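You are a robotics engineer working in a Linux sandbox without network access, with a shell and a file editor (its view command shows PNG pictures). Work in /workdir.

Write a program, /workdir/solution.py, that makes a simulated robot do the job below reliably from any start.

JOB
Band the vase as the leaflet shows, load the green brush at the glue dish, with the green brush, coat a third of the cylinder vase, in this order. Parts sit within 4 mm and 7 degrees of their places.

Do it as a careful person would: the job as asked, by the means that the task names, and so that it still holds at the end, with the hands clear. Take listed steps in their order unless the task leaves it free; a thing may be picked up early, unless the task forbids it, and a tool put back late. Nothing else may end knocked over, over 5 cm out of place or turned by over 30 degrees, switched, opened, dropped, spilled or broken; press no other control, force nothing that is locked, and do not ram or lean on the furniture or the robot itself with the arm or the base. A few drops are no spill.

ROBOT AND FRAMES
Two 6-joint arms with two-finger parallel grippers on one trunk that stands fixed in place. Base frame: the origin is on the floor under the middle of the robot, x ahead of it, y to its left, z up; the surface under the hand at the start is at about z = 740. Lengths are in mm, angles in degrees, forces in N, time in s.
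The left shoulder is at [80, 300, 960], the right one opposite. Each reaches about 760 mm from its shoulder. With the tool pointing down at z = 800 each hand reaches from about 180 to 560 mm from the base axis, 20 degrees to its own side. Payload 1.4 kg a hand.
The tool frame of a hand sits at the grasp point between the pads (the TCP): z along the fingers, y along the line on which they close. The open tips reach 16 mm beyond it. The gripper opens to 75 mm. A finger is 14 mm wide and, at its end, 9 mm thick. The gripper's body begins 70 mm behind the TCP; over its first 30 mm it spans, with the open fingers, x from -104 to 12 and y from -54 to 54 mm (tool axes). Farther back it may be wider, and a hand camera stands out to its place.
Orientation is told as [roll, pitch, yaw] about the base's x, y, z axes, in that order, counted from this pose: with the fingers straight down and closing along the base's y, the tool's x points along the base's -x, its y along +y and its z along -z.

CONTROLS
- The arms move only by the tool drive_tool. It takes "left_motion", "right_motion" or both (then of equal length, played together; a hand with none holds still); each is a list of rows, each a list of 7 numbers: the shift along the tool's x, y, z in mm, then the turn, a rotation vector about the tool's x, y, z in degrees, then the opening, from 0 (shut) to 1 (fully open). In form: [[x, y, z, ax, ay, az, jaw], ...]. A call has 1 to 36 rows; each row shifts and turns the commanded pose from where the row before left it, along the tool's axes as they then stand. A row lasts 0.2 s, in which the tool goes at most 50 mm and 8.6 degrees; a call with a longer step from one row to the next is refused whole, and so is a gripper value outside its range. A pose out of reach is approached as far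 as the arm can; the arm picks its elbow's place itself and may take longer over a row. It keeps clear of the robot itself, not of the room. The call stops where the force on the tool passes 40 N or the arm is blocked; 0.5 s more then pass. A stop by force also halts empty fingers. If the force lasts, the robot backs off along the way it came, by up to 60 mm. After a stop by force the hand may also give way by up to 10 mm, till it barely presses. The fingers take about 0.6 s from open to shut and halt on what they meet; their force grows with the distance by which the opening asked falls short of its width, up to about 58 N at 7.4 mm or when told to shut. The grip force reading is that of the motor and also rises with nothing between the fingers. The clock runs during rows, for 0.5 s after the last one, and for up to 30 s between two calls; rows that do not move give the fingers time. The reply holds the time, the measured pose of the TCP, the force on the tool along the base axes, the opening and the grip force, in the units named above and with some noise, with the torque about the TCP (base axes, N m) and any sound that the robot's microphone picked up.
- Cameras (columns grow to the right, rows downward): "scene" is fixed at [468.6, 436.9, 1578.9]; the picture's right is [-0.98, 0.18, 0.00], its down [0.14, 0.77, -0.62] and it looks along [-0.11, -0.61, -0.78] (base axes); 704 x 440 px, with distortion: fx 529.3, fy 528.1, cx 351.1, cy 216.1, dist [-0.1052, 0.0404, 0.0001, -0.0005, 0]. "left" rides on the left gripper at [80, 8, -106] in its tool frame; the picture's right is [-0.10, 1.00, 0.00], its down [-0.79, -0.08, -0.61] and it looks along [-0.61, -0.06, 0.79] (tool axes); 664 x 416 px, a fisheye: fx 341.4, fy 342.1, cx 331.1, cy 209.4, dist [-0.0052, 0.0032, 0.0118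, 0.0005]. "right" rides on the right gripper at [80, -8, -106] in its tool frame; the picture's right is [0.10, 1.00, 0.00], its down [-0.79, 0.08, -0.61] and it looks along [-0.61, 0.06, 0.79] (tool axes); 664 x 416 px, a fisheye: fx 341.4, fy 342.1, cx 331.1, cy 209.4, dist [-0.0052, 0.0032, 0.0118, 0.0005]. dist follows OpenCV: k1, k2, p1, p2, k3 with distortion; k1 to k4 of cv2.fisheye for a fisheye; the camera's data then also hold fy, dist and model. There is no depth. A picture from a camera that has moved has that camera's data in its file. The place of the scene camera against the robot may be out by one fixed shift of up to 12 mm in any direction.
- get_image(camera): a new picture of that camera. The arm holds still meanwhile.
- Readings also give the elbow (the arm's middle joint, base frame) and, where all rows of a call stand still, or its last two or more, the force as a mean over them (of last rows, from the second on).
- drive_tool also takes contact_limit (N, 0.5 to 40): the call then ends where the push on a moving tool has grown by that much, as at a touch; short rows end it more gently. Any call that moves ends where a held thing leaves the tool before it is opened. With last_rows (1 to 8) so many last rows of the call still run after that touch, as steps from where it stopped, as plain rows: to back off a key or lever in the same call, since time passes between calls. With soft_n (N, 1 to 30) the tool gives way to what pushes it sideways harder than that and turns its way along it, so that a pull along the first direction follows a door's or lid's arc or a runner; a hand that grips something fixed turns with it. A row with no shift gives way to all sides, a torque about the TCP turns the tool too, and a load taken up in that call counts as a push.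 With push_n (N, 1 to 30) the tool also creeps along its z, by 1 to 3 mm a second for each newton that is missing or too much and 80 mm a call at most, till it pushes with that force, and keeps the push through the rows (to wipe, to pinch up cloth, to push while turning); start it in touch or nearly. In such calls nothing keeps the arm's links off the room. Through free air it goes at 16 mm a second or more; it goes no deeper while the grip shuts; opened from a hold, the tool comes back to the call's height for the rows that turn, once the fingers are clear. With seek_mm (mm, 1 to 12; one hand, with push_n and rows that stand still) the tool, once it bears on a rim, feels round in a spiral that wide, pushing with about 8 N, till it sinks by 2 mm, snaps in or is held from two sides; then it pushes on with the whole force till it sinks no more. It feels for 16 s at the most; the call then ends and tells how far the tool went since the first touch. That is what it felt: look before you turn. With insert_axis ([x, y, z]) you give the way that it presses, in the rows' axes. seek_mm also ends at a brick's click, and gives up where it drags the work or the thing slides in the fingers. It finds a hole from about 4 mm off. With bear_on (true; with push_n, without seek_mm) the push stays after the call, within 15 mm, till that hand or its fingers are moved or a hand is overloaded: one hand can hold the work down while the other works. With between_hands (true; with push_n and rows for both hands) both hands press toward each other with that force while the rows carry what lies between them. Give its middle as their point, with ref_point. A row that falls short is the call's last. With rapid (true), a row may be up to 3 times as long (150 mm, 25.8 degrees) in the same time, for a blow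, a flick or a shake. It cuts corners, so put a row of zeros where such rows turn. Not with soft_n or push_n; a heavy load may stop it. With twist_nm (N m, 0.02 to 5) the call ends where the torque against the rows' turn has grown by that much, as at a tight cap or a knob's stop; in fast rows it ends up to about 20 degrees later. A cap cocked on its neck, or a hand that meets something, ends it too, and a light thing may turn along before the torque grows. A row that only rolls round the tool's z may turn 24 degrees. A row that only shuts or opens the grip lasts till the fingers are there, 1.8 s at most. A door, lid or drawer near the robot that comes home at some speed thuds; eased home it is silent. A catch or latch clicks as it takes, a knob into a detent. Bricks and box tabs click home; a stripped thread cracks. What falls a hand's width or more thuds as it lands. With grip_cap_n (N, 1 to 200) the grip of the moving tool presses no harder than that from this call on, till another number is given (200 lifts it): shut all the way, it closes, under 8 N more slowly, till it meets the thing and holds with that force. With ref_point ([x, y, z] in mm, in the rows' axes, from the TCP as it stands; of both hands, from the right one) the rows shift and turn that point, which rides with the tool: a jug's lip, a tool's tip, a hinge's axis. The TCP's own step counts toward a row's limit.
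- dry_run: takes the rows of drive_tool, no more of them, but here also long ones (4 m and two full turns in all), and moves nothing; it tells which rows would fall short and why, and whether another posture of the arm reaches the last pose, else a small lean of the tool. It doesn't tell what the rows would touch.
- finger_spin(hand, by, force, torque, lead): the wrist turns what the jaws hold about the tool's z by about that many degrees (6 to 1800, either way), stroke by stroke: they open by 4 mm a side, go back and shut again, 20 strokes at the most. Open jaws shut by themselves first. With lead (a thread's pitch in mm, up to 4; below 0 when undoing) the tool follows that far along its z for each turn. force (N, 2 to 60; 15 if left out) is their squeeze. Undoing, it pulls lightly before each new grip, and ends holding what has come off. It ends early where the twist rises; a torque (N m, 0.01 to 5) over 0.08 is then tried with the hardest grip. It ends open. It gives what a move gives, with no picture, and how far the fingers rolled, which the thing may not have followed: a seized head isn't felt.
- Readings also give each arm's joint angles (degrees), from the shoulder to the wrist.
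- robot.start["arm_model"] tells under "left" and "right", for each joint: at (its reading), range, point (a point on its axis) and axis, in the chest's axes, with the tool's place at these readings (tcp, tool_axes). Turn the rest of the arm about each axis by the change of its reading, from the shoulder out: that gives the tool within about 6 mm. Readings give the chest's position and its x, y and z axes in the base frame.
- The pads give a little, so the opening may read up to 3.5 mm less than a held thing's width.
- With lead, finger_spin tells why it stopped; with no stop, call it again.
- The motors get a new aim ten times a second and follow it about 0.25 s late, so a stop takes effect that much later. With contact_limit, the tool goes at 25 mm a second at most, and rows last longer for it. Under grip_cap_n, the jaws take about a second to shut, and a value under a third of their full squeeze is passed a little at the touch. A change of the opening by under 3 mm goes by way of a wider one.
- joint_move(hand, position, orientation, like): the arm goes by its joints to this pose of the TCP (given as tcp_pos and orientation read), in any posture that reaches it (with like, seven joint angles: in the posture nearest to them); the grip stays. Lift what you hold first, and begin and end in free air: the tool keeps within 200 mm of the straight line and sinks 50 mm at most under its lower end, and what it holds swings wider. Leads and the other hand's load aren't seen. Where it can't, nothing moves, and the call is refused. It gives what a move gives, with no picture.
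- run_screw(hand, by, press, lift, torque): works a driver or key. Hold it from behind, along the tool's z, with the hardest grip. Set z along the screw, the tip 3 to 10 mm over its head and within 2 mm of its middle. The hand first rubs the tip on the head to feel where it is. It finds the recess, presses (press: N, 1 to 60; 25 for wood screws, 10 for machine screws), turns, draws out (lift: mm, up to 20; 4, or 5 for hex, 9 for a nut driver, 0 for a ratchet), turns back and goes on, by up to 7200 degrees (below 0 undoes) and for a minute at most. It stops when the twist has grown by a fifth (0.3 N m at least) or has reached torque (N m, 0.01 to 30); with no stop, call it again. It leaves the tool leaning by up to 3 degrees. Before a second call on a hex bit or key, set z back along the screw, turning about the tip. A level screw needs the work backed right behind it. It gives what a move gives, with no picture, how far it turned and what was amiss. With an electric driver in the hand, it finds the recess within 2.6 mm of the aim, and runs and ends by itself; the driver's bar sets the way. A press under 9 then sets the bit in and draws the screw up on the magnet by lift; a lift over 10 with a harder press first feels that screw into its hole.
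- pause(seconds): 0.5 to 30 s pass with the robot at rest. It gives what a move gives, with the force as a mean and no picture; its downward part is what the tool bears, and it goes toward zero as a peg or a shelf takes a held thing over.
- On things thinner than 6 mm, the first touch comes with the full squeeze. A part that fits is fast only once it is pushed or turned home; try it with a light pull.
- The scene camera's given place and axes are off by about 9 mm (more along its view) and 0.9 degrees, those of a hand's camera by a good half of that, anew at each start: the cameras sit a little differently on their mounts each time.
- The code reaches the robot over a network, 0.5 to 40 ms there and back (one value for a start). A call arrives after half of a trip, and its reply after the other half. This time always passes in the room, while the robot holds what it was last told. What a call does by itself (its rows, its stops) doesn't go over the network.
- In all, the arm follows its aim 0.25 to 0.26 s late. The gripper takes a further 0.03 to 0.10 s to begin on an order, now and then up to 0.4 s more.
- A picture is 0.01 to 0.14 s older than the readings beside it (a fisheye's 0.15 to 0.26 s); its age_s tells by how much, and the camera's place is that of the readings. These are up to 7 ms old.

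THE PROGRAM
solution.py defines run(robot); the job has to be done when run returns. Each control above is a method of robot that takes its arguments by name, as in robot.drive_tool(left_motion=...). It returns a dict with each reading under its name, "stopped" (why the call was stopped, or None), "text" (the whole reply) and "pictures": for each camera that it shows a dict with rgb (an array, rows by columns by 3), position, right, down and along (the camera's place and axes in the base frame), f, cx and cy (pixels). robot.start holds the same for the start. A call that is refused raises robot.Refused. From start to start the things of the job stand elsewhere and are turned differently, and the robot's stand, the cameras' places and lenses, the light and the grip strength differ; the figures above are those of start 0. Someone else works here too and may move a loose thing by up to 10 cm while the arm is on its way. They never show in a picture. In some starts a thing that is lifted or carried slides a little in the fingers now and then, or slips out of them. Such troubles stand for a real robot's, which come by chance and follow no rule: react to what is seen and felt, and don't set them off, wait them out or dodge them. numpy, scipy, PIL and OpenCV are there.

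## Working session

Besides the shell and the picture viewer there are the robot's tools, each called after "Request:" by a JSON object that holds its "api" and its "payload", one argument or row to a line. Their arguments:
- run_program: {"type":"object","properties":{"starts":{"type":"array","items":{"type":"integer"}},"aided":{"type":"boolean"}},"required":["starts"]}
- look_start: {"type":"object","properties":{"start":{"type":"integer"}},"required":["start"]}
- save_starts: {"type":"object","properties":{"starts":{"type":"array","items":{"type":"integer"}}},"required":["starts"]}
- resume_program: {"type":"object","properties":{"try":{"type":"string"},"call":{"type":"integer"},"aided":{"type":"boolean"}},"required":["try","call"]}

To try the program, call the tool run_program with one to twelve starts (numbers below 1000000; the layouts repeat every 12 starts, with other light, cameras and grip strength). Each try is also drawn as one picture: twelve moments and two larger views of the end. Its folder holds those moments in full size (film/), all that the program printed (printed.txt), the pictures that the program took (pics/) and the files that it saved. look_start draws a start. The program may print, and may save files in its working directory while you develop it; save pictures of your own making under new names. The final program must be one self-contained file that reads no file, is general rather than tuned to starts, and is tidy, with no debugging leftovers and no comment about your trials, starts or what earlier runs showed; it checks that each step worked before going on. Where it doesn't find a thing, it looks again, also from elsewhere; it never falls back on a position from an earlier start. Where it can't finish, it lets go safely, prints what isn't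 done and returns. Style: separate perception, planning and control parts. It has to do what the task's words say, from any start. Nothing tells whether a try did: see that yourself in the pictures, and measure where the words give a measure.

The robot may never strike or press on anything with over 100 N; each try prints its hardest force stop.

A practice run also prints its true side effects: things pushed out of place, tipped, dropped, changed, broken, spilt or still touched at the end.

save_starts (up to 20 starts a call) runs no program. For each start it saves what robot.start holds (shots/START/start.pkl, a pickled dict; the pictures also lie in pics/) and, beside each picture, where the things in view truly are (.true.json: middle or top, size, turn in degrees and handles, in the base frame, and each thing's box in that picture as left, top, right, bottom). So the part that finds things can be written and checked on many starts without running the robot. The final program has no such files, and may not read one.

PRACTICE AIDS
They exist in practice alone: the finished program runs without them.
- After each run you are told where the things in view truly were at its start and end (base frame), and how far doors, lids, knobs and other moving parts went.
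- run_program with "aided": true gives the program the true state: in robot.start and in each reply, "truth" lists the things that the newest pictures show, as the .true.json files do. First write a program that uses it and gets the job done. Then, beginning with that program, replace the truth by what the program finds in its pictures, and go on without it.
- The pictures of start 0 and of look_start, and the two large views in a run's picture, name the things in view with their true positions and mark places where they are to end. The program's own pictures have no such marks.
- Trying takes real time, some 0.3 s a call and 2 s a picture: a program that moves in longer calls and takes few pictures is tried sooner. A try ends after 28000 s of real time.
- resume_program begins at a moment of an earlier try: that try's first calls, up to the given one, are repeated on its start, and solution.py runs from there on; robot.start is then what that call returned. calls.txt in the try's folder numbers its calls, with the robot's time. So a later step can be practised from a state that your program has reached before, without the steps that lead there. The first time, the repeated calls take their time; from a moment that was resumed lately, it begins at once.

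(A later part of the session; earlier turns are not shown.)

```bash
cd /workdir && cat src/45_scene.py src/50_room.py src/52_plans.py
```

```text
# ======================================================================================
# Perception: where the things are
# ======================================================================================

SURE_MERIT, SURE_SUPPORT, LEAST_SUPPORT = 4.3, 0.42, 0.33
LEVEL_SPREAD = np.array([3.0, 3.0, 0.8, 0.4, 0.4, 1.0])
ASLANT_SPREAD = np.array([3.0, 3.0, 2.0, 2.0, 2.0, 1.0])
LOOSE_SPREAD = np.array([4.0, 4.0, 4.0, 2.5, 2.5, 2.5])
GRIP_SPREAD = np.array([2.5, 1.0, 2.5, 1.5, 4.0, 1.5])


def align_thing(views, kind, places, spread, rolls=(0,)):
    """The best match of a thing near its believed place; for the brush, of several turns about its length."""
    guesses = [places[kind] @ pose(turn(roll * X)) for roll in rolls]
    matches = [align(views, shape_among([kind], {**places, kind: guess}), guess, spread, 200) for guess in guesses]
    return max(matches, key=lambda match: match.support)


class Scene:
    """The believed poses of the things that are at rest and not lost."""

    def __init__(self):
        self.calibration = Calibration()
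        self.places = {}
        self.traces = {}
        self.seated = set()

    def lose(self, kind, place):
        self.places.pop(kind, None)
        self.seated.discard(kind)
        self.traces[kind] = place

    def lift(self, kind):
        """Note that a thing is no longer at rest, and give where it was."""
        self.lose(kind, self.places[kind])
        return self.traces[kind]

    def last_seen(self, kinds):
        """The place on the ground near which one of these things was last seen, or None."""
        for kind in kinds:
            if kind in self.traces:
                return on_ground(self.calibration.board, self.traces[kind][None, :3, 3])[0]
        return None

    def ground(self):
        return [TABLE, BOARD_SOLIDS[0].at(self.calibration.board)]

    def solids(self, without=()):
        rests = [solid.at(self.calibration.board) for solid in BOARD_SOLIDS[1:]]
        return rests + [solid.at(place) for kind, place in self.places.items() if kind not in without for solid in kind.solids]

    def unexplored(self, missing):
        """Solids that cover all places where the missing things may stand."""
        heights = [kind.height + SEATS[VASE].rest * (kind is VASE and kind in self.traces) for kind in missing]
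        solids = [block((-420, -200, 0), (320, 200, max(height, DISH_HEIGHT) + 5)) for height in heights]
        if LEAFLET in missing:
            solids.append(block((-330, -20, -200), (330, 320, 0)).at(pose(position=(0, 135, -8)) @ LEAFLET_SHEET))
        return [replace(solid.at(self.calibration.board), opaque=False) for solid in solids]

    def is_level(self, place):
        ground = on_ground(self.calibration.board, place[None, :3, 3])[0]
        return tilt_of(place) < 3.5 and abs(place[2, 3] - ground[2]) < 4.5

    def levelled(self, place):
        ground = on_ground(self.calibration.board, place[None, :3, 3])[0]
        return flat_pose(*ground, heading(place[:3, 0]))

    def find(self, views, kinds):
        """Search the pictures for some things, and note those that are found beyond doubt."""
        board, found = self.calibration.board, []
        for kind in sorted(kinds, key=KINDS.index):
            leaflet = self.places.get(LEAFLET)
            matches = search(views, kind, *likely_poses(views, kind, board, leaflet))
            if kind is VASE and merit(matches[0]) < 1.4 * SURE_MERIT:
                matches += search(views, kind, toppled(board, leaflet), np.full(6, 4.0))
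            if kind is BRUSH:
                matches = [align_thing(views, kind, {kind: matches[0].pose}, ASLANT_SPREAD, range(-75, 91, 15))]
            sure = [match for match in matches if merit(match) > SURE_MERIT and match.support > SURE_SUPPORT]
            if kind is LEAFLET and sure:
                self.places[kind] = self.levelled(sure[0].pose)
            found += [(kind, match) for match in sure]
        for kind, match in sorted(found, key=lambda entry: -entry[1].support):
            taken = [other.middle(place) for other, place in self.places.items() if other.radius]
            if kind not in self.places and all(length(kind.middle(match.pose) - middle) > 20 for middle in taken if kind.radius):
                self.places[kind] = match.pose
                self.confirm(views, kind)
        for kind, seat in SEATS.items():
            if kind in kinds and kind not in self.places and seat.base in self.tower():
                self.check_seat(views, kind, SURE_SUPPORT)

    def tower(self):
        """The pedestal and the parts that have been seen to sit on it."""
        return [kind for kind in (PEDESTAL, *SEATS) if kind in self.places and (kind is PEDESTAL or kind in self.seated)]

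    def confirm(self, views, kind):
        """Look for a thing at its believed place and correct that. A thing that is not there counts as lost."""
        group = self.tower() if kind in self.tower() else [kind]
        guess = before = self.places[group[0]]
        spread = LOOSE_SPREAD if kind is BRUSH else ASLANT_SPREAD
        if kind is not BRUSH and self.is_level(before):
            guess, spread = self.levelled(before), LEVEL_SPREAD
        match = align(views, shape_among(group, self.places), guess, spread)
        there = match.support > LEAST_SUPPORT and match.seen > 20
        for member in group:
            if there:
                self.places[member] = match.pose @ inverse(before) @ self.places[member]
            else:
                self.lift(member)
        return there

    def check_seat(self, views, kind, least_support=LEAST_SUPPORT):
        """See how a part that has been let go sits on its base. A part that is not there counts as lost."""
        seat, tower = SEATS[kind], self.tower()
        seated = self.places[seat.base] @ pose(position=seat.rest * Z)
        places = {**self.places, kind: seated}
        anchored = []
        for view in views:
            match = align([view], shape_among(tower, places), places[PEDESTAL], (3, 3, 2, 0.6, 0.6, 0.5))
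            anchored.append(copy.copy(view))
            anchored[-1].pose = places[PEDESTAL] @ inverse(match.pose) @ view.pose
        heights = np.r_[seat.rest, np.arange(seat.rest + 7, seat.mouth + 4, 7)]
        guesses = [self.places[seat.base] @ pose(position=height * Z) for height in heights]
        matches = [align_thing(anchored, kind, {**places, kind: guess}, (1.5, 1.5, 2, 2, 2, 0)) for guess in guesses]
        best = max(matches, key=lambda match: match.support + 0.05 * (match is matches[0]))
        self.lose(kind, seated)
        if best.support > least_support and best.seen > 15:
            off_seat = inverse(seated) @ best.pose
            if length(off_seat[:3, 3]) < 2.5 + 1.5 * seat.slack and tilt_of(off_seat) < 5:
                self.seated.add(kind)
            self.places[kind] = seated if kind in self.seated else best.pose
        return kind in self.seated

    def in_hand(self, views, kind, tool, guess):
        """A held thing's pose in the tool frame, or None where the pictures do not show it there."""
        places = {**self.places, kind: tool @ guess}
        matches = []
        for wider in (1, 3):
            matches.append(align_thing(views, kind, places, spread_about(tool, GRIP_SPREAD * (wider, 1, wider, 1, wider, 1), places[kind])))
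            if matches[-1].support > 0.55:
                break
        best = max(matches, key=lambda match: match.support)
        return inverse(tool) @ best.pose if best.support > LEAST_SUPPORT and best.seen > 20 else None


def shows_glue(view, guess):
    """Whether the bristles of the brush near a pose have lost their yellow to the glue; None where they are not seen."""
    match = align([view], BRUSH.shape, guess, LOOSE_SPREAD * 1.5, 600)
    bristles = carry(match.pose, box_points(range(85, 101, 3), (-4, 0, 4), [0]))
    if match.support < LEAST_SUPPORT or view.sees(bristles).mean() < 0.7:
        return None
    light, blue, _ = view.sample(view.colour, view.project(bristles)).T
    return bool(np.median(blue / light) > -0.35)


class Approach:
    """Follows a held part and the mouth that it is to enter. Each camera compares the two for itself,
    so that the cameras' own places do not matter."""

    def __init__(self, scene, kind, in_hand):
        self.scene, self.kind, self.seat = scene, kind, SEATS[kind]
        self.seen = {hand: (in_hand, scene.places[self.seat.base]) for hand in HANDS}

    def measure(self, views, tool, doubt):
        """From the part's foot to the mouth, and the turn that makes their axes parallel; or None."""
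        base, offsets, weights, leans, lean_weights = self.seat.base, [], [], [], []
        for hand, view in views.items():
            in_hand, base_pose = self.seen[hand]
            shift = base_pose @ inverse(self.scene.places[base])
            places = {kind: shift @ self.scene.places[kind] for kind in self.scene.tower()} | {self.kind: tool @ in_hand}
            mouth = pose(position=carry(base_pose, self.seat.mouth * Z))
            priors = {self.kind: np.diag(np.square([doubt, doubt, doubt, 1.5, 1.5, 0])),
                      base: spread_about(mouth, (doubt, doubt, doubt, 0.4, 0.4, 0), base_pose)}
            part, target = (align_thing([view], kind, places, prior) for kind, prior in priors.items())
            if min(part.support, target.support) < LEAST_SUPPORT or min(part.seen, target.seen) < 15:
                continue
            self.seen[hand] = inverse(tool) @ part.pose, target.pose
            foot, mouth = part.pose[:3, 3], carry(target.pose, self.seat.mouth * Z)
            along = (mouth - view.eye) / 140
            covariance = (part.covariance_at(foot, priors[self.kind] * 4) + target.covariance_at(mouth, priors[base] * 4)
                          + (0.04 * np.eye(3) + 0.5 * np.outer(along, along)) * (along @ along))
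            offsets.append(mouth - foot)
            weights.append(np.linalg.inv(covariance))
            leans.append(turn_between(part.pose[:3, 2], target.pose[:3, 2]))
            lean_weights.append(np.outer(unit(along), unit(along)) + 0.25 * np.eye(3))
        return (weighted_mean(offsets, weights), weighted_mean(leans, lean_weights)) if offsets else None


def weighted_mean(vectors, weights):
    return np.linalg.solve(np.sum(weights, axis=0), np.einsum("kij,kj->i", weights, vectors))


# ======================================================================================
# Planning: what is in the way, and ways around it
# ======================================================================================

TABLE = block((-2000, -2000, 0), (2000, 2000, TABLE_Z))
TRUNK = [block((-300, -410, 858), (163, 410, 897)), block((-300, -200, 0), (110, 200, 860)), block((-150, -60, 890), (40, 60, 1700)),
         *(drum(58, 890, 1015).at(flat_pose(65, 300 * side, 0)) for side in (-1, 1))]


def ball_distance(points, balls):
    squares = dot(points, points)[..., None] - 2 * points @ balls[:, :3].T + dot(balls[:, :3], balls[:, :3])
    return (np.sqrt(np.abs(squares)) - balls[:, 3]).min(-1)


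@dataclass
class Space:
    """The room as one arm finds it. `on_tool` is balls in its tool frame, `other_arm` balls in the base frame."""
    calibration: Calibration
    hand: str
    on_tool: np.ndarray
    ground: list
    solids: list
    other_arm: np.ndarray

    def joints_for(self, tool, slack=0.0):
        return self.calibration.joints_for(self.hand, tool, slack=slack)

    def tool_at(self, joints):
        return self.calibration.frames(self.hand, joints)[..., 6, :, :]

    def balls_at(self, joints):
        return body_balls(self.calibration.frames(self.hand, joints), self.on_tool)

    def clearance(self, joints, grace=0.0):
        """The least gap to anything, for one posture or an array of them. Small parts may be nearer the ground by `grace`."""
        balls = self.balls_at(joints)
        centres, radii = balls[..., :3], balls[..., 3]
        gaps = np.min([solid.distance(centres) for solid in self.ground], axis=0) + grace * (radii < 9.5)
        gaps = np.min([gaps, ball_distance(centres, self.other_arm) - 10] + [solid.distance(centres) for solid in self.solids], axis=0)
        free = len(ARM_BALLS[1]) + len(ARM_BALLS[2])
        gaps[..., free:] = np.min([gaps[..., free:]] + [solid.distance(centres[..., free:, :]) for solid in TRUNK], axis=0)
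        return (gaps - radii).min(-1)

    def effort(self, tools, least_gap=4.0, grace=0.0):
        """How awkward some poses of the tool are together: infinite where one is out of reach or too near something."""
        postures = []
        for tool in tools:
            postures.append(self.joints_for(tool))
            if postures[-1] is None:
                return math.inf
        postures = np.array(postures)
        gap = self.clearance(postures, grace).min()
        if gap < least_gap:
            return math.inf
        margins = np.minimum(postures - JOINT_LOW, JOINT_HIGH - postures).min(0)
        cramped = np.maximum((8, 8, 25, 10, 12, 8) - margins, 0).sum()
        return max(22 - gap, 0) + 0.6 * cramped + 0.04 * np.abs(postures[:, 4:] - JOINT_ZERO[4:]).mean(0) @ (2, 1)

    def in_sight(self, eye, point):
        """Whether nothing stands between an eye and the surroundings of a point."""
        sight = np.linspace(eye, point + 75 * unit(eye - point), 14)
        gaps = [solid.distance(sight) for solid in self.solids + TRUNK if solid.opaque] + [ball_distance(sight, self.other_arm)]
        return np.min(gaps) > 15

    def line(self, start, tool, slack=1.5):
        """Postures that take the tool straight from a posture to a pose, or None."""
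        origin = self.tool_at(start)
        step = difference(tool, origin)
        count = math.ceil(max(length(step[:3]) / 12, length(step[3:]) / 4, 1))
        path = [start] + [self.joints_for(blend(origin, tool, k / count), slack) for k in range(1, count + 1)]
        return None if any(joints is None for joints in path) else np.array(path)

    def is_clear(self, corners, margin):
        """Whether a way keeps its margin, which may shrink toward ends that are themselves near something."""
        path = spaced(np.array(corners), 1.5)
        gaps = self.clearance(path)
        travel = np.r_[0, np.cumsum(joint_travel(np.diff(path, axis=0)))]
        needed = np.minimum(gaps[0] - 1.5 + 0.7 * travel, gaps[-1] - 1.5 + 0.7 * (travel[-1] - travel))
        return bool(np.all(gaps >= np.minimum(needed, margin)))

    def route(self, start, goal, margin=22.0):
        """A short clear way between two postures, or None."""
        if self.is_clear([start, goal], margin):
            return spaced(np.array([start, goal]), 2.0)
        rng = np.random.default_rng(0)
        for scatter in (8, 16, 30):
            shares = np.sort(rng.uniform(0, 1, (150, 2, 1)), axis=1)
            bends = rng.normal(0, scatter, (150, 1, 6)) + rng.normal(0, scatter / 2, (150, 2, 6)) + scatter * UPWARD
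            stops = np.clip(start + (goal - start) * shares + bends, JOINT_LOW, JOINT_HIGH)
            ways = [np.array([start, *pair, goal]) for pair in stops[self.clearance(stops).min(1) > margin]]
            for way in sorted(ways, key=lambda w: joint_travel(np.diff(w, axis=0)).sum())[:40]:
                if self.is_clear(way, margin):
                    return spaced(way, 2.0)
        return None


UPWARD = np.array([0, -0.7, -0.2, 0.3, 0, 0])


def joint_travel(change):
    """How far a change of posture moves the hand, counted in degrees of the shoulder."""
    return np.linalg.norm(change * np.array([1, 1, 1, 0.6, 0.5, 0.3]), axis=-1)


def spaced(corners, spacing):
    """Postures at even steps along a way that is given by its corners."""
    legs = [np.linspace(a, b, math.ceil(joint_travel(b - a) / spacing + 1e-6) + 1)[1:] for a, b in zip(corners, corners[1:])]
    return np.vstack([corners[:1], *legs])


# ======================================================================================
# Planning: where to look from
# ======================================================================================

def bearing_from(hand, point):
    return heading(np.asarray(point) - (60, 300 * SIDE[hand], 0))


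def joint_margin(joints):
    return float(np.minimum(joints - JOINT_LOW, JOINT_HIGH - joints).min())


def viewpoints(space, point, distance, elevation, bearing=None):
    """Postures from which the hand's camera has a point in plain view, those nearest to the wish first."""
    mount = space.calibration.mount[space.hand]
    aim = mount[:3, :3] @ turn(15 * X) @ Z
    ahead = bearing_from(space.hand, point)
    bearing = ahead if bearing is None else bearing
    options = itertools.product(ahead + np.arange(-100, 101, 12.5), range(-30, 70, 8), (1.0, 1.2, 1.45, 1.8))
    def cost(option):
        yaw, tilt, farther = option
        return abs(wrap(yaw - bearing)) * 0.6 + abs(67 - tilt - elevation) + 60 * (farther - 1)
    for yaw, tilt, farther in sorted(options, key=cost):
        rotation = tool_rotation(yaw, tilt)
        eye = point - rotation @ aim * distance * farther
        joints = space.joints_for(pose(rotation, eye - rotation @ mount[:3, 3]))
        if joints is not None and joint_margin(joints) > 3 and space.clearance(joints) > 25 and space.in_sight(eye, point):
            yield joints


def parking_pose(hand):
    return pose(tool_rotation(0), (275, 320 * SIDE[hand], 985))


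def lookouts(board, near=None):
    """The rounds of a search, each a list of looks: hand, point, distance and elevation."""
    rounds = [(("right", 0, 0, 380, 55), ("right", 170, -20, 330, 75), ("left", 0, 0, 380, 55), ("left", -250, 0, 330, 55)),
              (("left", -120, -90, 300, 70), ("left", -330, 110, 300, 45), ("right", 220, 90, 300, 60)),
              (("right", -120, 100, 330, 45), ("right", 260, -90, 300, 80), ("left", 120, -110, 330, 60))]
    if near is not None:
        yield [(hand, near, 320, 55) for hand in HANDS]
    for looks in rounds:
        yield [(hand, carry(board, (x, y, 0)), distance, elevation) for hand, x, y, distance, elevation in looks]
```

```bash
cd /workdir && cat src/54_grasps.py src/56_brushwork.py
```

```text
# ======================================================================================
# Planning: how to take the parts and where to build
# ======================================================================================

HOVER, LIFT = 22.0, 35.0
FINGER_GRACE = 12.0
SPINS = np.arange(0, 360, 10.0)


@dataclass
class Grasp:
    """How to take a thing: its pose in the tool frame, the fingers' opening on it and before it,
    and from how far back along them to come."""
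    in_hand: np.ndarray
    width: float
    dislike: float = 0.0
    opening: float = FULL_OPENING
    hand: str = ""
    stand_off: float = 60.0


def hold(tilt, height, in_tool):
    """A round thing's pose in the frame of a tilted tool, where its axis at some height passes a point."""
    return pose(position=in_tool) @ inverse(pose(tool_rotation(0, tilt), height * Z))


def clasps(kind):
    """The ways to hold a round thing across its middle."""
    if kind is VASE:
        for tilt in (25, 35, 45, 55):
            under_palm = (60 - kind.radius * math.sin(tilt * RAD)) / math.cos(tilt * RAD)
            yield Grasp(hold(tilt, kind.height - under_palm, -2 * X), kind.grip_width, abs(tilt - 27) / 5)
        for tilt, height in itertools.product((63, 70, 77, 84, 88, 92), (64, 72, 80)):
            yield Grasp(hold(tilt, height, 7 * Z - 2 * X), kind.grip_width, tilt / 6)
    else:
        for tilt, higher in itertools.product((-15, -5, 5, 15, 25, 35, 45), (0, 3)):
            yield Grasp(hold(tilt, max(kind.height - 1, 19) + higher, -4 * X), kind.grip_width, abs(tilt - 30) / 4 + higher)


def pinches(band):
    """The ways to hold a band by its wall, which need less room but only serve to move it."""
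    for tilt, side in itertools.product((-20, -10, 5, 20), (-1, 1)):
        yield Grasp(hold(tilt, 20, side * (band.radius - 2) * Y - 4 * X), 4.0, abs(tilt - 10) / 6, opening=30.0)


def spun(frame, spin):
    return frame @ pose(turn(spin * Z))


def depth_of_reach(kind, in_hand):
    """How far a held part can follow its axis into its seat before the vase's top nears the palm."""
    seat = SEATS[kind]
    depths = np.arange(seat.mouth - seat.rest, 0, -2.0)
    if seat.base is not VASE:
        return depths[0]
    hand = np.vstack([PLATE_BALLS, HOUSING_BALLS])
    gaps = [(drum(VASE.radius, -200, depth).at(in_hand).distance(hand[:, :3]) - hand[:, 3]).min() for depth in depths]
    return depths[np.argmax(np.array(gaps) > 3)]


def best_arrival(space, in_hand, frame, depth):
    """The least effort and the spin with which a held round thing can come down its axis to below a frame."""
    def effort(spin):
        end = spun(frame, spin) @ pose(position=-depth * Z) @ inverse(in_hand)
        return space.effort([shifted(end, (depth + HOVER) * frame[:3, 2]), end, backed_off(end, 80)], grace=FINGER_GRACE)
    return min((effort(spin), spin) for spin in SPINS)


def seat_of(scene, kind, in_hand):
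    """The frame of the mouth that a part's foot has to reach, and how far it then goes down."""
    seat = SEATS[kind]
    return scene.places[seat.base] @ pose(position=seat.mouth * Z), depth_of_reach(kind, in_hand)


def best_departure(space, kind, place, in_hand):
    """The least effort with which a round thing can be taken, and the spin and the stand-off for it."""
    top = max(carry(place, kind.balls[:, :3])[:, 2] + kind.balls[:, 3])
    options = []
    for spin in SPINS:
        tool = spun(place, spin) @ inverse(in_hand)
        stand_off = float(np.clip((top + 35 - tool[2, 3]) / max(-tool[2, 2], 0.01), 60, 130))
        options.append((space.effort([tool, backed_off(tool, stand_off), shifted(tool, LIFT * Z)], grace=FINGER_GRACE), spin, stand_off))
    return min(options)


def plan_grasp(scene, kind, place, grasps, space_for, site=None):
    """The easiest grasp of a round thing with which it can also be put on a site or else on its seat; or None."""
    least, best = math.inf, None
    for grasp, hand in itertools.product(sorted(grasps, key=lambda grasp: grasp.dislike), HANDS):
        if grasp.dislike >= least:
            break
        effort, spin, stand_off = best_departure(space_for(hand, [kind], grasp.opening), kind, place, grasp.in_hand)
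        effort += grasp.dislike
        if effort < least:
            goal, beside = ((site, 0.0), [kind]) if site is not None else (seat_of(scene, kind, grasp.in_hand), [kind, VASE])
            effort += best_arrival(space_for(hand, beside, grasp.opening), grasp.in_hand, *goal)[0]
        if effort < least:
            least, best = effort, replace(grasp, in_hand=spun(grasp.in_hand, -spin), hand=hand, stand_off=stand_off)
    return best


def reach_from(hand, point):
    return length(np.subtract(point[:2], (60, 300 * SIDE[hand])))


def is_good_site(scene, place):
    """Whether the vase can be built up and coated on a pedestal that stands there."""
    before_leaflet = -local(scene.places[LEAFLET], place[:3, 3])[1]
    return (scene.is_level(place) and before_leaflet > 55
            and 330 < reach_from("right", place[:3, 3]) < 560 and 420 < reach_from("left", place[:3, 3]) < 670)


def free_sites(scene, kind, place):
    """Places on the board for a thing, first those with room, in easy reach and near to where it is."""
    points = carry(scene.calibration.board, level_grid((-160, -70), (161, 71), 14.0, 0).reshape(-1, 3))
    gaps = np.min([solid.distance(points + 8 * Z) for solid in scene.solids([kind])], axis=0) - kind.radius
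    ways = np.linalg.norm(points - place[:3, 3], axis=1)
    right, left = (np.array([reach_from(hand, point) for point in points]) for hand in ("right", "left"))
    strains = np.maximum(right - 490, 0) + (np.maximum(left - 600, 0) if kind is PEDESTAL else np.maximum(260 - right, 0))
    inside = np.all(np.abs(local(scene.calibration.board, points)[:, :2]) < BOARD_HALF - kind.radius - 4, axis=1)
    order = np.argsort(np.maximum(55 - gaps, 0) + 0.15 * ways + 0.5 * strains)
    sites = [flat_pose(*points[k]) for k in order if gaps[k] > 12 and inside[k]]
    return [site for site in sites if kind is not PEDESTAL or is_good_site(scene, site)]


def plan_move(scene, kind, space_for):
    """A grasp and a site that bring the pedestal to where the vase can be built, or a band to where it can be clasped."""
    for site in free_sites(scene, kind, scene.places[kind])[:24:3]:
        if kind is PEDESTAL or plan_grasp(scene, kind, site, clasps(kind), space_for):
            grasps = clasps(kind) if kind.height > WIDE_BAND.height else [*clasps(kind), *pinches(kind)]
            grasp = plan_grasp(scene, kind, scene.places[kind], grasps, space_for, site)
            if grasp:
                return grasp, site
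    return None



# ======================================================================================
# Planning: how to hold the brush, dip it and stroke with it
# ======================================================================================

PAINTER, HELPER = "left", "right"
PEN_TILT, PEN_STATION = 80.0, -62.0


def pen_grasps():
    """The painter's grasps: near the handle's end, with the brush nearly along the fingers and its flat face toward them."""
    for roll in (90, -90):
        in_hand = pose(turn((PEN_TILT - 180) * Y) @ turn(roll * X), -3 * X) @ pose(position=-PEN_STATION * X)
        yield Grasp(in_hand, 7.1, opening=40.0, hand=PAINTER, stand_off=70.0)


def cross_grasps(scene, place, space_for):
    """The grasps across its handle with which the helper can take the brush from a place or lay it there, the easiest first."""
    grasps = []
    for opening in (34.0, 25.0, 19.0):
        space = space_for(HELPER, [BRUSH], opening)
        for station, flip, tilt in itertools.product((10, 22, -2, 32), (180, 0), (-8, 5, 18, 30, 40)):
            rotation, handle = tool_rotation(heading(place[:3, 0]) + flip, tilt), carry(place, station * X)
            tool = pose(rotation, handle - 4 * rotation[:, 2])
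            fingers = carry_balls(tool, finger_balls(opening))
            ground = np.where(beyond_board(scene.calibration.board, fingers[:, :3])[0] < fingers[:, 3] + 2, BOARD_Z, TABLE_Z)
            undersides = fingers[:, 2] - fingers[:, 3]
            rise = max((ground - undersides).max(), 0)
            if handle[2] - (undersides.min() + rise) > 3.5:
                tool = shifted(tool, max(rise - 1.5, 0) * Z)
                effort = space.effort([tool, backed_off(tool, 60), shifted(tool, LIFT * Z)], grace=FINGER_GRACE)
                dislike = effort + (34 - opening) / 1.5 + abs(station - 12) / 4 + abs(tilt - 15) / 8 + 3 * (flip == 0)
                grasps.append(Grasp(inverse(tool) @ place, 10.4, dislike, opening, HELPER))
    return sorted((grasp for grasp in grasps if grasp.dislike < math.inf), key=lambda grasp: grasp.dislike)


def plan_handover(held, grasps, space_for):
    """A pose of the brush at which it can pass from one grasp to one of some others, and that one; or None."""
    rng, options = np.random.default_rng(0), []
    for grasp, _ in itertools.product(grasps, range(2500)):
        yaw, slope, roll, *place = rng.uniform((-110, -20, -180, 270, -120, 850), (20, 50, 180, 470, 200, 1050))
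        frame = pose(turn(yaw * Z) @ turn(slope * Y) @ turn(roll * X), place)
        margin = 25.0
        for each, share in itertools.product((held, grasp), (0, 1)):
            if margin > 5:
                joints = solve_joints(each.hand, backed_off(frame @ inverse(each.in_hand), share * each.stand_off))
                margin = min(margin, 0 if joints is None else joint_margin(joints))
        if margin > 5:
            options.append((margin, frame, grasp))
    spaces = {hand: space_for(hand, [BRUSH], 40) for hand in HANDS}

    def effort(option):
        _, frame, grasp = option
        total = grasp.dislike + (frame[2, 3] - TABLE_Z) / 40
        for one, other in ((held, grasp), (grasp, held)):
            joints, tool = spaces[other.hand].joints_for(frame @ inverse(other.in_hand)), frame @ inverse(one.in_hand)
            if joints is None:
                return math.inf
            on_tool = np.vstack([hand_balls(one.hand, one.opening), carry_balls(one.in_hand, BRUSH.balls[-3:])])
            other_arm = replace(spaces[other.hand], on_tool=hand_balls(other.hand, 12)).balls_at(joints)
            space = replace(spaces[one.hand], on_tool=on_tool, other_arm=other_arm)
            total += space.effort([tool, backed_off(tool, one.stand_off)], least_gap=0)
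            total += max(35 - replace(space, other_arm=spaces[one.hand].other_arm).clearance(space.joints_for(tool)), 0) if total < math.inf else 0
        return total

    efforts = [(effort(option), *option[1:]) for option in sorted(options, key=lambda option: -option[0])[:150]]
    least, frame, grasp = min(efforts, key=lambda entry: entry[0], default=(math.inf, None, None))
    return (frame, grasp) if least < math.inf else None


def tip_frame(in_hand):
    """The frame of the brush's tip in the painter's tool frame: x along the brush, z up the bristles' width."""
    along = in_hand[:3, 0]
    up = unit(np.cross(along, Y))
    return pose(np.c_[along, np.cross(up, along), up], carry(in_hand, BRUSH_TIP * X))


def pointing(tip, yaw, slope, roll=0.0):
    return pose(turn(yaw * Z) @ turn(slope * Y) @ turn(roll * X), tip)


def brush_space(space, in_hand):
    """The painter's room where the bristles are meant to touch."""
    return replace(space, on_tool=np.vstack([hand_balls(PAINTER, 8), carry_balls(in_hand, BRUSH.balls[:-3])]))


DISH_FLOOR, ABOVE_DISH = 2.0, 45.0
BRUSH_PROFILE = np.vstack([np.linspace((0, 0, -10), (-28, 0, -10), 5), np.linspace((-35, 0, -8.6), (-62, 0, -4.8), 5),
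                           np.linspace((-72, 0, -5.5), (-130, 0, -5.5), 6), [(0, 0, 10)]])


def room_in_dish(points):
    """How far points in the dish's frame are from its wall: inside of it or above it."""
    beyond = np.abs(points[:, :2]) - (GLUE_HALF - GLUE_CORNER)
    inside = GLUE_CORNER - np.linalg.norm(np.maximum(beyond, 0), axis=1) - np.minimum(beyond.max(1), 0)
    return np.maximum(inside - 4, points[:, 2] - DISH_HEIGHT).min()


def plan_dip(space, in_hand, dish):
    """The pose of the brush's tip, in the dish's frame, with its lower corner on the floor; or None."""
    space = replace(space, solids=[solid for solid in space.solids if solid.distance(carry(dish, 10 * Z)) > 0])
    options = []
    for swing, slope in itertools.product(range(-60, 61, 10), range(22, 63, 5)):
        yaw = bearing_from(PAINTER, dish[:3, 3]) + swing - heading(dish[:3, 0])
        corners = [pointing(along * direction(yaw) + DISH_FLOOR * Z, yaw, slope) for along in range(-10, 41, 5)]
        tip = max((corner @ pose(position=BRUSH_HALF_WIDTH * Z) for corner in corners), key=lambda tip: room_in_dish(carry(tip, BRUSH_PROFILE)))
        room = room_in_dish(carry(tip, BRUSH_PROFILE))
        if room > 1:
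            tool = dish @ tip @ inverse(tip_frame(in_hand))
            options.append((brush_space(space, in_hand).effort([tool, shifted(tool, ABOVE_DISH * Z)]) + 3 * max(9 - room, 0) + slope / 10, tip))
    least, tip = min(options, key=lambda option: option[0], default=(math.inf, None))
    return tip if least < math.inf else None


STRIPE = 12
STROKE_TOP, STROKE_BOTTOM = 120.0, 44.0
ANGLES_OF_ATTACK = [*itertools.product((14, 25), (8, 18, 30, 42)), *itertools.product((40, 55), (8, 18)), (70, 8)]
STRIPE_SHARE = STRIPE / 360 * (STROKE_TOP - STROKE_BOTTOM + 2 * BRUSH_HALF_WIDTH) / VASE.height


@dataclass
class Stroke:
    """A stripe down the vase between its bands. The brush meets the glass at the grazing angle, whose sign tells from which side."""
    azimuth: float
    grazing: float
    slope: float
    effort: float = math.inf

    def tool(self, in_hand, vase, height, gap, back=0.0):
        """The tool's pose with the tip at a height on the vase and a gap from it, drawn back from there along the brush.

        The tip's edge lies along the glass, with its upper and its lower end pressed a little harder from stripe to stripe."""
        tip = carry(vase, height * Z) + (VASE.radius + gap) * direction(self.azimuth)
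        yaw = self.azimuth + math.copysign(90, self.grazing) + self.grazing
        roll = math.atan(math.sin(self.slope * RAD) * math.tan(self.grazing * RAD)) / RAD + (4 if self.azimuth // STRIPE % 2 else -4)
        return pointing(tip, yaw, self.slope, roll) @ pose(position=-back * X) @ inverse(tip_frame(in_hand))

    def way_out(self, in_hand, vase, height):
        return [self.tool(in_hand, vase, height, 10), self.tool(in_hand, vase, height, 18, 45)]


def plan_stroke(space, in_hand, vase, azimuth):
    """The easiest stroke down a stripe; its effort is infinite where there is none."""
    space, strokes = brush_space(space, in_hand), []
    for (grazing, slope), side in itertools.product(ANGLES_OF_ATTACK, (-1, 1)):
        stroke = Stroke(azimuth, side * grazing, slope)
        ends = [stroke.tool(in_hand, vase, height, gap, back) for gap, back in ((-10, 0), (18, 45)) for height in (STROKE_TOP, STROKE_BOTTOM)]
        stroke.effort = space.effort(ends, least_gap=8) + abs(grazing - 28) / 6 + slope / 5
        strokes.append(stroke)
    return min(strokes, key=lambda stroke: stroke.effort)


def easy_stripes(space, in_hand, vase):
    """The azimuths of the stripes that the brush can reach, the easiest first."""
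    strokes = [plan_stroke(space, in_hand, vase, azimuth) for azimuth in range(0, 360, STRIPE)]
    return [stroke.azimuth for stroke in sorted(strokes, key=lambda stroke: stroke.effort) if stroke.effort < math.inf]
```

```bash
cd /workdir && cat src/60_control.py src/65_hands.py
```

```text
# ======================================================================================
# Control: one arm
# ======================================================================================

ROW_TIME, ROW_SHIFT, ROW_TURN, ROWS_PER_CALL = 0.2, 49.0, 8.4, 36
JOINT_SPEED = np.array([40.0, 30.0, 30.0, 45.0, 45.0, 45.0])
FRICTION = np.array([0.38, 0.0, 0.8, 0.55, 0.62, 0.68])
FRICTION_PER_NM = np.array([0.0, 0.165, 0.0, 0.0, 0.0, 0.0])
RESTING_LEAD = 0.3
LIMIT_RESERVE = np.array([2.0, 2.0, 4.0, 1.2, 3.0, 2.0])
JOINT_GIVE = np.array([0.72, 0.72, 0.72, 5.7, 5.7, 5.7])
SHOULDER, SHOULDER_LAG = 1, 0.45


class Setback(Exception):
    """A step has not gone as planned."""


class Arm:
    """Drives one arm. Its joints stick, so the command has to lead each of them by its friction."""

    def __init__(self, robot, hand, listeners):
        self.robot, self.hand, self.listeners = robot, hand, listeners
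        self.joints = self.opening = None
        self.read(robot.start)
        self.command = self.joints
        self.jaw = FULL_OPENING
        self.side = np.zeros(6)
        self.bias = np.zeros(6)
        self.extra_friction = np.zeros(6)
        self.held = self.in_hand = self.grasp = None
        listeners.append(self.read)

    @property
    def posture(self):
        return Posture(self.hand, self.joints, self.side, self.opening)

    @property
    def angles(self):
        """The joints' angles as they would read without backlash."""
        return self.joints - BACKLASH * self.side

    def read(self, reply):
        joints = solve_joints(self.hand, read_pose(reply, self.hand), slack=30)
        self.joints = self.joints if joints is None else joints
        self.opening = reply[self.hand + "_opening"]

    def friction(self, joints):
        return FRICTION + self.extra_friction + FRICTION_PER_NM * np.abs(gravity_torques(link_frames(self.hand, joints)))

    def offset(self, joints):
        """How far the command has to stand from a posture to hold it, with the load in the hand."""
        if self.held is None:
            return self.bias
        frames = link_frames(self.hand, joints)
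        levers = joint_jacobian(frames, self.held.middle(frames[6] @ self.in_hand))[2] / RAD / 1000
        return self.bias + JOINT_GIVE * self.held.weight * levers

    def rows(self, commands):
        """Rows of drive_tool that pass through these postures, and the posture at the end of each."""
        rows, ends, last = [], [], self.command
        for command in np.clip(commands, JOINT_LOW - LIMIT_RESERVE, JOINT_HIGH + LIMIT_RESERVE):
            whole = difference(tool_pose(self.hand, command), tool_pose(self.hand, last))
            count = math.ceil(1.02 * max(length(whole[:3]) / ROW_SHIFT, length(whole[3:]) / ROW_TURN, 0.1))
            for end in np.linspace(last, command, count + 1)[1:]:
                step = inverse(tool_pose(self.hand, last)) @ tool_pose(self.hand, end)
                rows.append([*step[:3, 3].tolist(), *turn_vector(step[:3, :3]).tolist(), self.jaw / FULL_OPENING])
                ends.append(end)
                last = end
        return rows, ends

    def play(self, commands):
        """Send postures to the robot as they are."""
        rows, ends = self.rows(commands)
        for first in range(0, len(rows), ROWS_PER_CALL):
            batch = slice(first, first + ROWS_PER_CALL)
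            try:
                reply = self.robot.drive_tool(**{self.hand + "_motion": rows[batch]})
            except self.robot.Refused as refusal:
                raise Setback(f"a move of the {self.hand} arm was refused: {refusal}") from refusal
            for listener in self.listeners:
                listener(reply)
            self.command = ends[batch][-1]
            if reply["stopped"]:
                self.command = self.joints
                raise Setback(f"the {self.hand} arm stopped: {reply['stopped']}")
            if "out of reach" in reply["text"]:
                self.take_over(reply)
                raise Setback(f"a move of the {self.hand} arm fell short")

    def take_over(self, reply):
        """Command the arm to where a reply has it, after the robot has changed the command on its own."""
        self.command = self.joints
        with contextlib.suppress(self.robot.Refused):
            self.read(self.robot.joint_move(hand=self.hand, position=reply[self.hand + "_tcp_pos"], orientation=reply[self.hand + "_orientation"]))

    def wait(self, rows=2):
        self.play([self.command] * rows)

    def timed(self, path, speed):
        """A posture for each row along a path, with a gentle start and end, and how each joint is turning there."""
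        tools = tool_pose(self.hand, path)
        steps = np.array([difference(b, a) for a, b in zip(tools, tools[1:])])
        seconds = np.max([np.linalg.norm(steps[:, :3], axis=1) / speed, np.linalg.norm(steps[:, 3:], axis=1) / min(38, speed / 3),
                          (np.abs(np.diff(path, axis=0)) / JOINT_SPEED).max(1)], axis=0)
        clock = np.r_[0, np.cumsum(seconds + 1e-6)]
        count = math.ceil(clock[-1] / ROW_TIME) + (2 if speed > 60 else 0)
        pace = np.minimum(np.minimum(np.arange(count), np.arange(count)[::-1]) + 1, 3 if speed > 60 else 1)
        times = np.r_[0, np.cumsum(pace)] / pace.sum() * clock[-1]
        postures = np.column_stack([np.interp(times, clock, angles) for angles in path.T])
        return postures[1:], np.tanh(np.diff(postures, axis=0) * (count / 0.2) * (pace.mean() / pace)[:, None])

    def follow(self, path, speed=210.0, free=True):
        """Move along a path of postures and come to rest at its end. A move in free air also teaches the arm's sag."""
        postures, turning = self.timed(path, speed)
        friction = self.friction(postures)
        commands = postures + [self.offset(joints) for joints in postures] + (friction + BACKLASH) * turning
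        side = np.clip(self.side + turning.sum(0) * 0.5, -1, 1)
        self.side = np.where(np.abs(turning[-1]) > 0.5, np.sign(turning[-1]), side)
        take_up = path[0] + self.offset(path[0]) + 0.7 * friction[0] * turning[0]
        goal = postures[-1] + BACKLASH * self.side
        self.play([take_up, *commands, commands[-1], goal + self.offset(goal) + RESTING_LEAD * friction[-1] * self.side])
        if free and np.abs(goal - self.joints).max() > 1.5:
            self.wait()
        elif free:
            slid = (np.abs(turning[-1]) > 0.95) & (np.abs(self.joints - path[0]) > 0.5)
            short = (goal - self.joints) * slid
            self.bias = self.bias + 0.5 * short
            self.extra_friction = self.extra_friction + 0.08 * short * self.side

    def wiggle(self, joints, angles):
        """Bring a few joints to their angles in spite of friction, by a swing about them that dies away."""
        centre, swing = self.command.copy(), np.zeros(6)
        centre[joints] = angles + self.offset(self.joints)[joints]
        swing[joints] = self.friction(self.joints)[joints]
        self.side = np.where(swing > 0, 0, self.side)
        self.play([centre + swing * size * (-1) ** k for k, size in enumerate(np.linspace(2.8, 1.0, 12))] + [centre] * 2)

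    def turn_shoulder(self, angle):
        """Turn the shoulder alone, slowly, while friction holds the other joints still."""
        lead = math.copysign(self.friction(self.joints)[SHOULDER], angle)
        start = self.joints[SHOULDER] + self.offset(self.joints)[SHOULDER] + lead
        end = start + angle + math.copysign(SHOULDER_LAG, angle)
        angles = np.r_[np.linspace(start, end, math.ceil(abs(end - start) / 0.35) + 1), end, end - 0.7 * lead]
        commands = np.tile(self.command, (len(angles), 1))
        commands[:, SHOULDER] = angles
        self.side = np.where(np.arange(6) == SHOULDER, np.sign(angle), self.side)
        self.play(commands)

    def grip(self, opening):
        self.jaw = opening
        self.wait()


# ======================================================================================
# Control: both arms and the cameras
# ======================================================================================

class Worker:
    """Looks, and moves the arms through the scene."""

    def __init__(self, robot):
        self.robot, self.scene = robot, Scene()
        self.calibration = self.scene.calibration
        listeners = []
        self.arms = {hand: Arm(robot, hand, listeners) for hand in HANDS}

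    def tool(self, hand):
        return self.calibration.tool(self.arms[hand].posture)

    def missing(self):
        held = [arm.held for arm in self.arms.values()]
        return [kind for kind in KINDS if kind not in self.scene.places and kind not in held]

    def on_tool(self, hand):
        arm = self.arms[hand]
        held = [] if arm.held is None else [carry_balls(arm.in_hand, arm.held.balls)]
        return np.vstack([hand_balls(hand, arm.opening), *held])

    def space(self, hand, without=()):
        other = OTHER[hand]
        other_arm = body_balls(self.calibration.frames(other, self.arms[other].joints), self.on_tool(other))
        solids = self.scene.solids(without) + self.scene.unexplored(self.missing())
        return Space(self.calibration, hand, self.on_tool(hand), self.scene.ground(), solids, other_arm)

    def empty_space(self, hand, without=(), opening=FULL_OPENING):
        """The room for a hand that is open and empty."""
        return replace(self.space(hand, without), on_tool=hand_balls(hand, opening))

    def view_of(self, picture, camera):
        """A picture, placed as well as is known, with the robot's own body marked in it."""
        view = View(picture)
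        view.posture = self.arms[camera].posture if camera in HANDS else None
        view.pose = self.calibration.camera(view)[0]
        for hand, arm in self.arms.items():
            if hand == camera:
                for hull in gripper_hulls(hand, arm.opening):
                    view.hide(carry(self.tool(hand), hull))
            else:
                view.hide_behind_balls(body_balls(self.calibration.frames(hand, arm.joints), hand_balls(hand, arm.opening)))
        view.hide_behind_boxes([solid for solid in TRUNK if not solid.round])
        return view

    def look(self, camera, learn=True):
        """A new view. What it shows of the board improves the calibration, unless that is to hold still."""
        view = self.view_of(self.robot.get_image(camera=camera)["pictures"][camera], camera)
        if learn and self.calibration.board_settled:
            self.calibration.learn(view)
        return view

    def try_go(self, hand, postures, space=None):
        """Go to the first of some postures to which there is a clear way."""
        space = space or self.space(hand)
        for joints in itertools.islice(postures, 5):
            path = None if joints is None else space.route(self.arms[hand].angles, joints)
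            if path is not None:
                self.arms[hand].follow(path)
                return True
        return False

    def go(self, hand, tool):
        if not self.try_go(hand, [self.calibration.joints_for(hand, tool, slack=1.5)]):
            raise Setback(f"there is no clear way for the {hand} hand")

    def slide(self, hand, tool, speed=50.0, free=True):
        """Move the tool in a straight line, to one pose or through several."""
        path, space = [self.arms[hand].angles], self.space(hand)
        for corner in np.reshape(tool, (-1, 4, 4)):
            leg = space.line(path[-1], corner, 3)
            if leg is None:
                raise Setback(f"the {hand} hand cannot reach that far")
            path.extend(leg[1:])
        self.arms[hand].follow(np.array(path), speed, free)

    def reach(self, hand, tool, speed=40.0, within=2.0):
        """Slide to a pose, and once more if the joints have stuck short of it."""
        self.slide(hand, tool, speed, free=False)
        if length(difference(self.tool(hand), tool)[:3]) > within:
            self.slide(hand, tool, speed / 2, free=False)

    def withdraw(self, hand, distance):
        """Draw a hand back along its fingers, as far as it can up to a distance."""
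        space, arm = self.space(hand), self.arms[hand]
        for share in (1.0, 0.7, 0.4):
            path = space.line(arm.angles, backed_off(self.tool(hand), share * distance))
            if path is not None and space.clearance(path[-1]) > min(space.clearance(path[0]), 5):
                return arm.follow(path, 80)

    def back_out(self, hand):
        """Take a hand that is near something straight away from it. A part may be on its seat, so it only goes up."""
        space, arm, tool = self.space(hand), self.arms[hand], self.tool(hand)
        gap = space.clearance(arm.angles)
        ways = [Z] if arm.held in (PEDESTAL, *SEATS) else [-tool[:3, 2], Z]
        for way, distance in itertools.product(ways, (90, 130, 50)):
            path = space.line(arm.angles, shifted(tool, distance * way))
            if gap < 20 and path is not None and space.clearance(path[-1]) > max(gap + 3, -5 if arm.held else -math.inf):
                return arm.follow(path, 70)

    def is_parked(self, hand):
        return length(difference(self.tool(hand), parking_pose(hand))[:3]) < 25

    def park(self, hand):
        if not self.is_parked(hand):
            self.go(hand, parking_pose(hand))

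    def park_both(self):
        """Park the hands in whichever order leaves them a way."""
        with contextlib.suppress(Setback):
            self.park("left")
        self.park("right")
        self.park("left")

    def look_at(self, hand, point, distance, elevation, space=None):
        """A view of a point from about this distance and height, or None where the hand cannot get one."""
        space = space or self.space(hand)
        return self.look(hand) if self.try_go(hand, viewpoints(space, point, distance, elevation)) else None

    def descent(self, hand, point):
        """How a point on the tool moves per degree of each joint, and per mm that the shoulder alone lowers it."""
        slopes = joint_jacobian(self.calibration.frames(hand, self.arms[hand].joints), point)[:3]
        return slopes, slopes[:, SHOULDER] / -slopes[2, SHOULDER]

    def nudge(self, hand, point, shift, within):
        """Shift a point on the tool sideways, by tenths of a mm, counted across the way that it will descend."""
        arm = self.arms[hand]
        on_tool, goal = local(self.tool(hand), point), point + shift
        slopes, downward = self.descent(hand, point)
        across = np.c_[np.eye(2), downward[:2]]
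        pairs = ([3, 4], [2, 4], [3, 0], [2, 0])
        joints = next((pair for pair in pairs if np.linalg.svd(across @ slopes[:, pair])[1][-1] > 1.3), pairs[-1])
        trim = np.zeros(2)
        for _ in range(3):
            miss = across @ (goal - carry(self.tool(hand), on_tool))
            if length(miss) < within:
                break
            angles = arm.angles[joints] + np.linalg.solve(across @ slopes[:, joints], miss)
            arm.wiggle(joints, angles + trim)
            trim += 0.6 * (angles - arm.angles[joints])

    def lower(self, hand, point, distance):
        """Lower a point on the tool by the shoulder alone, till it is there or meets something. Tells how far it went."""
        on_tool, travel = local(self.tool(hand), point), 0.0
        for _ in range(3):
            self.arms[hand].turn_shoulder((travel - distance) / self.descent(hand, point)[0][2, SHOULDER])
            before, travel = travel, point[2] - carry(self.tool(hand), on_tool)[2]
            if (distance - travel) * np.sign(distance) < 3 or abs(travel - before) < 1.5:
                break
        return travel
```

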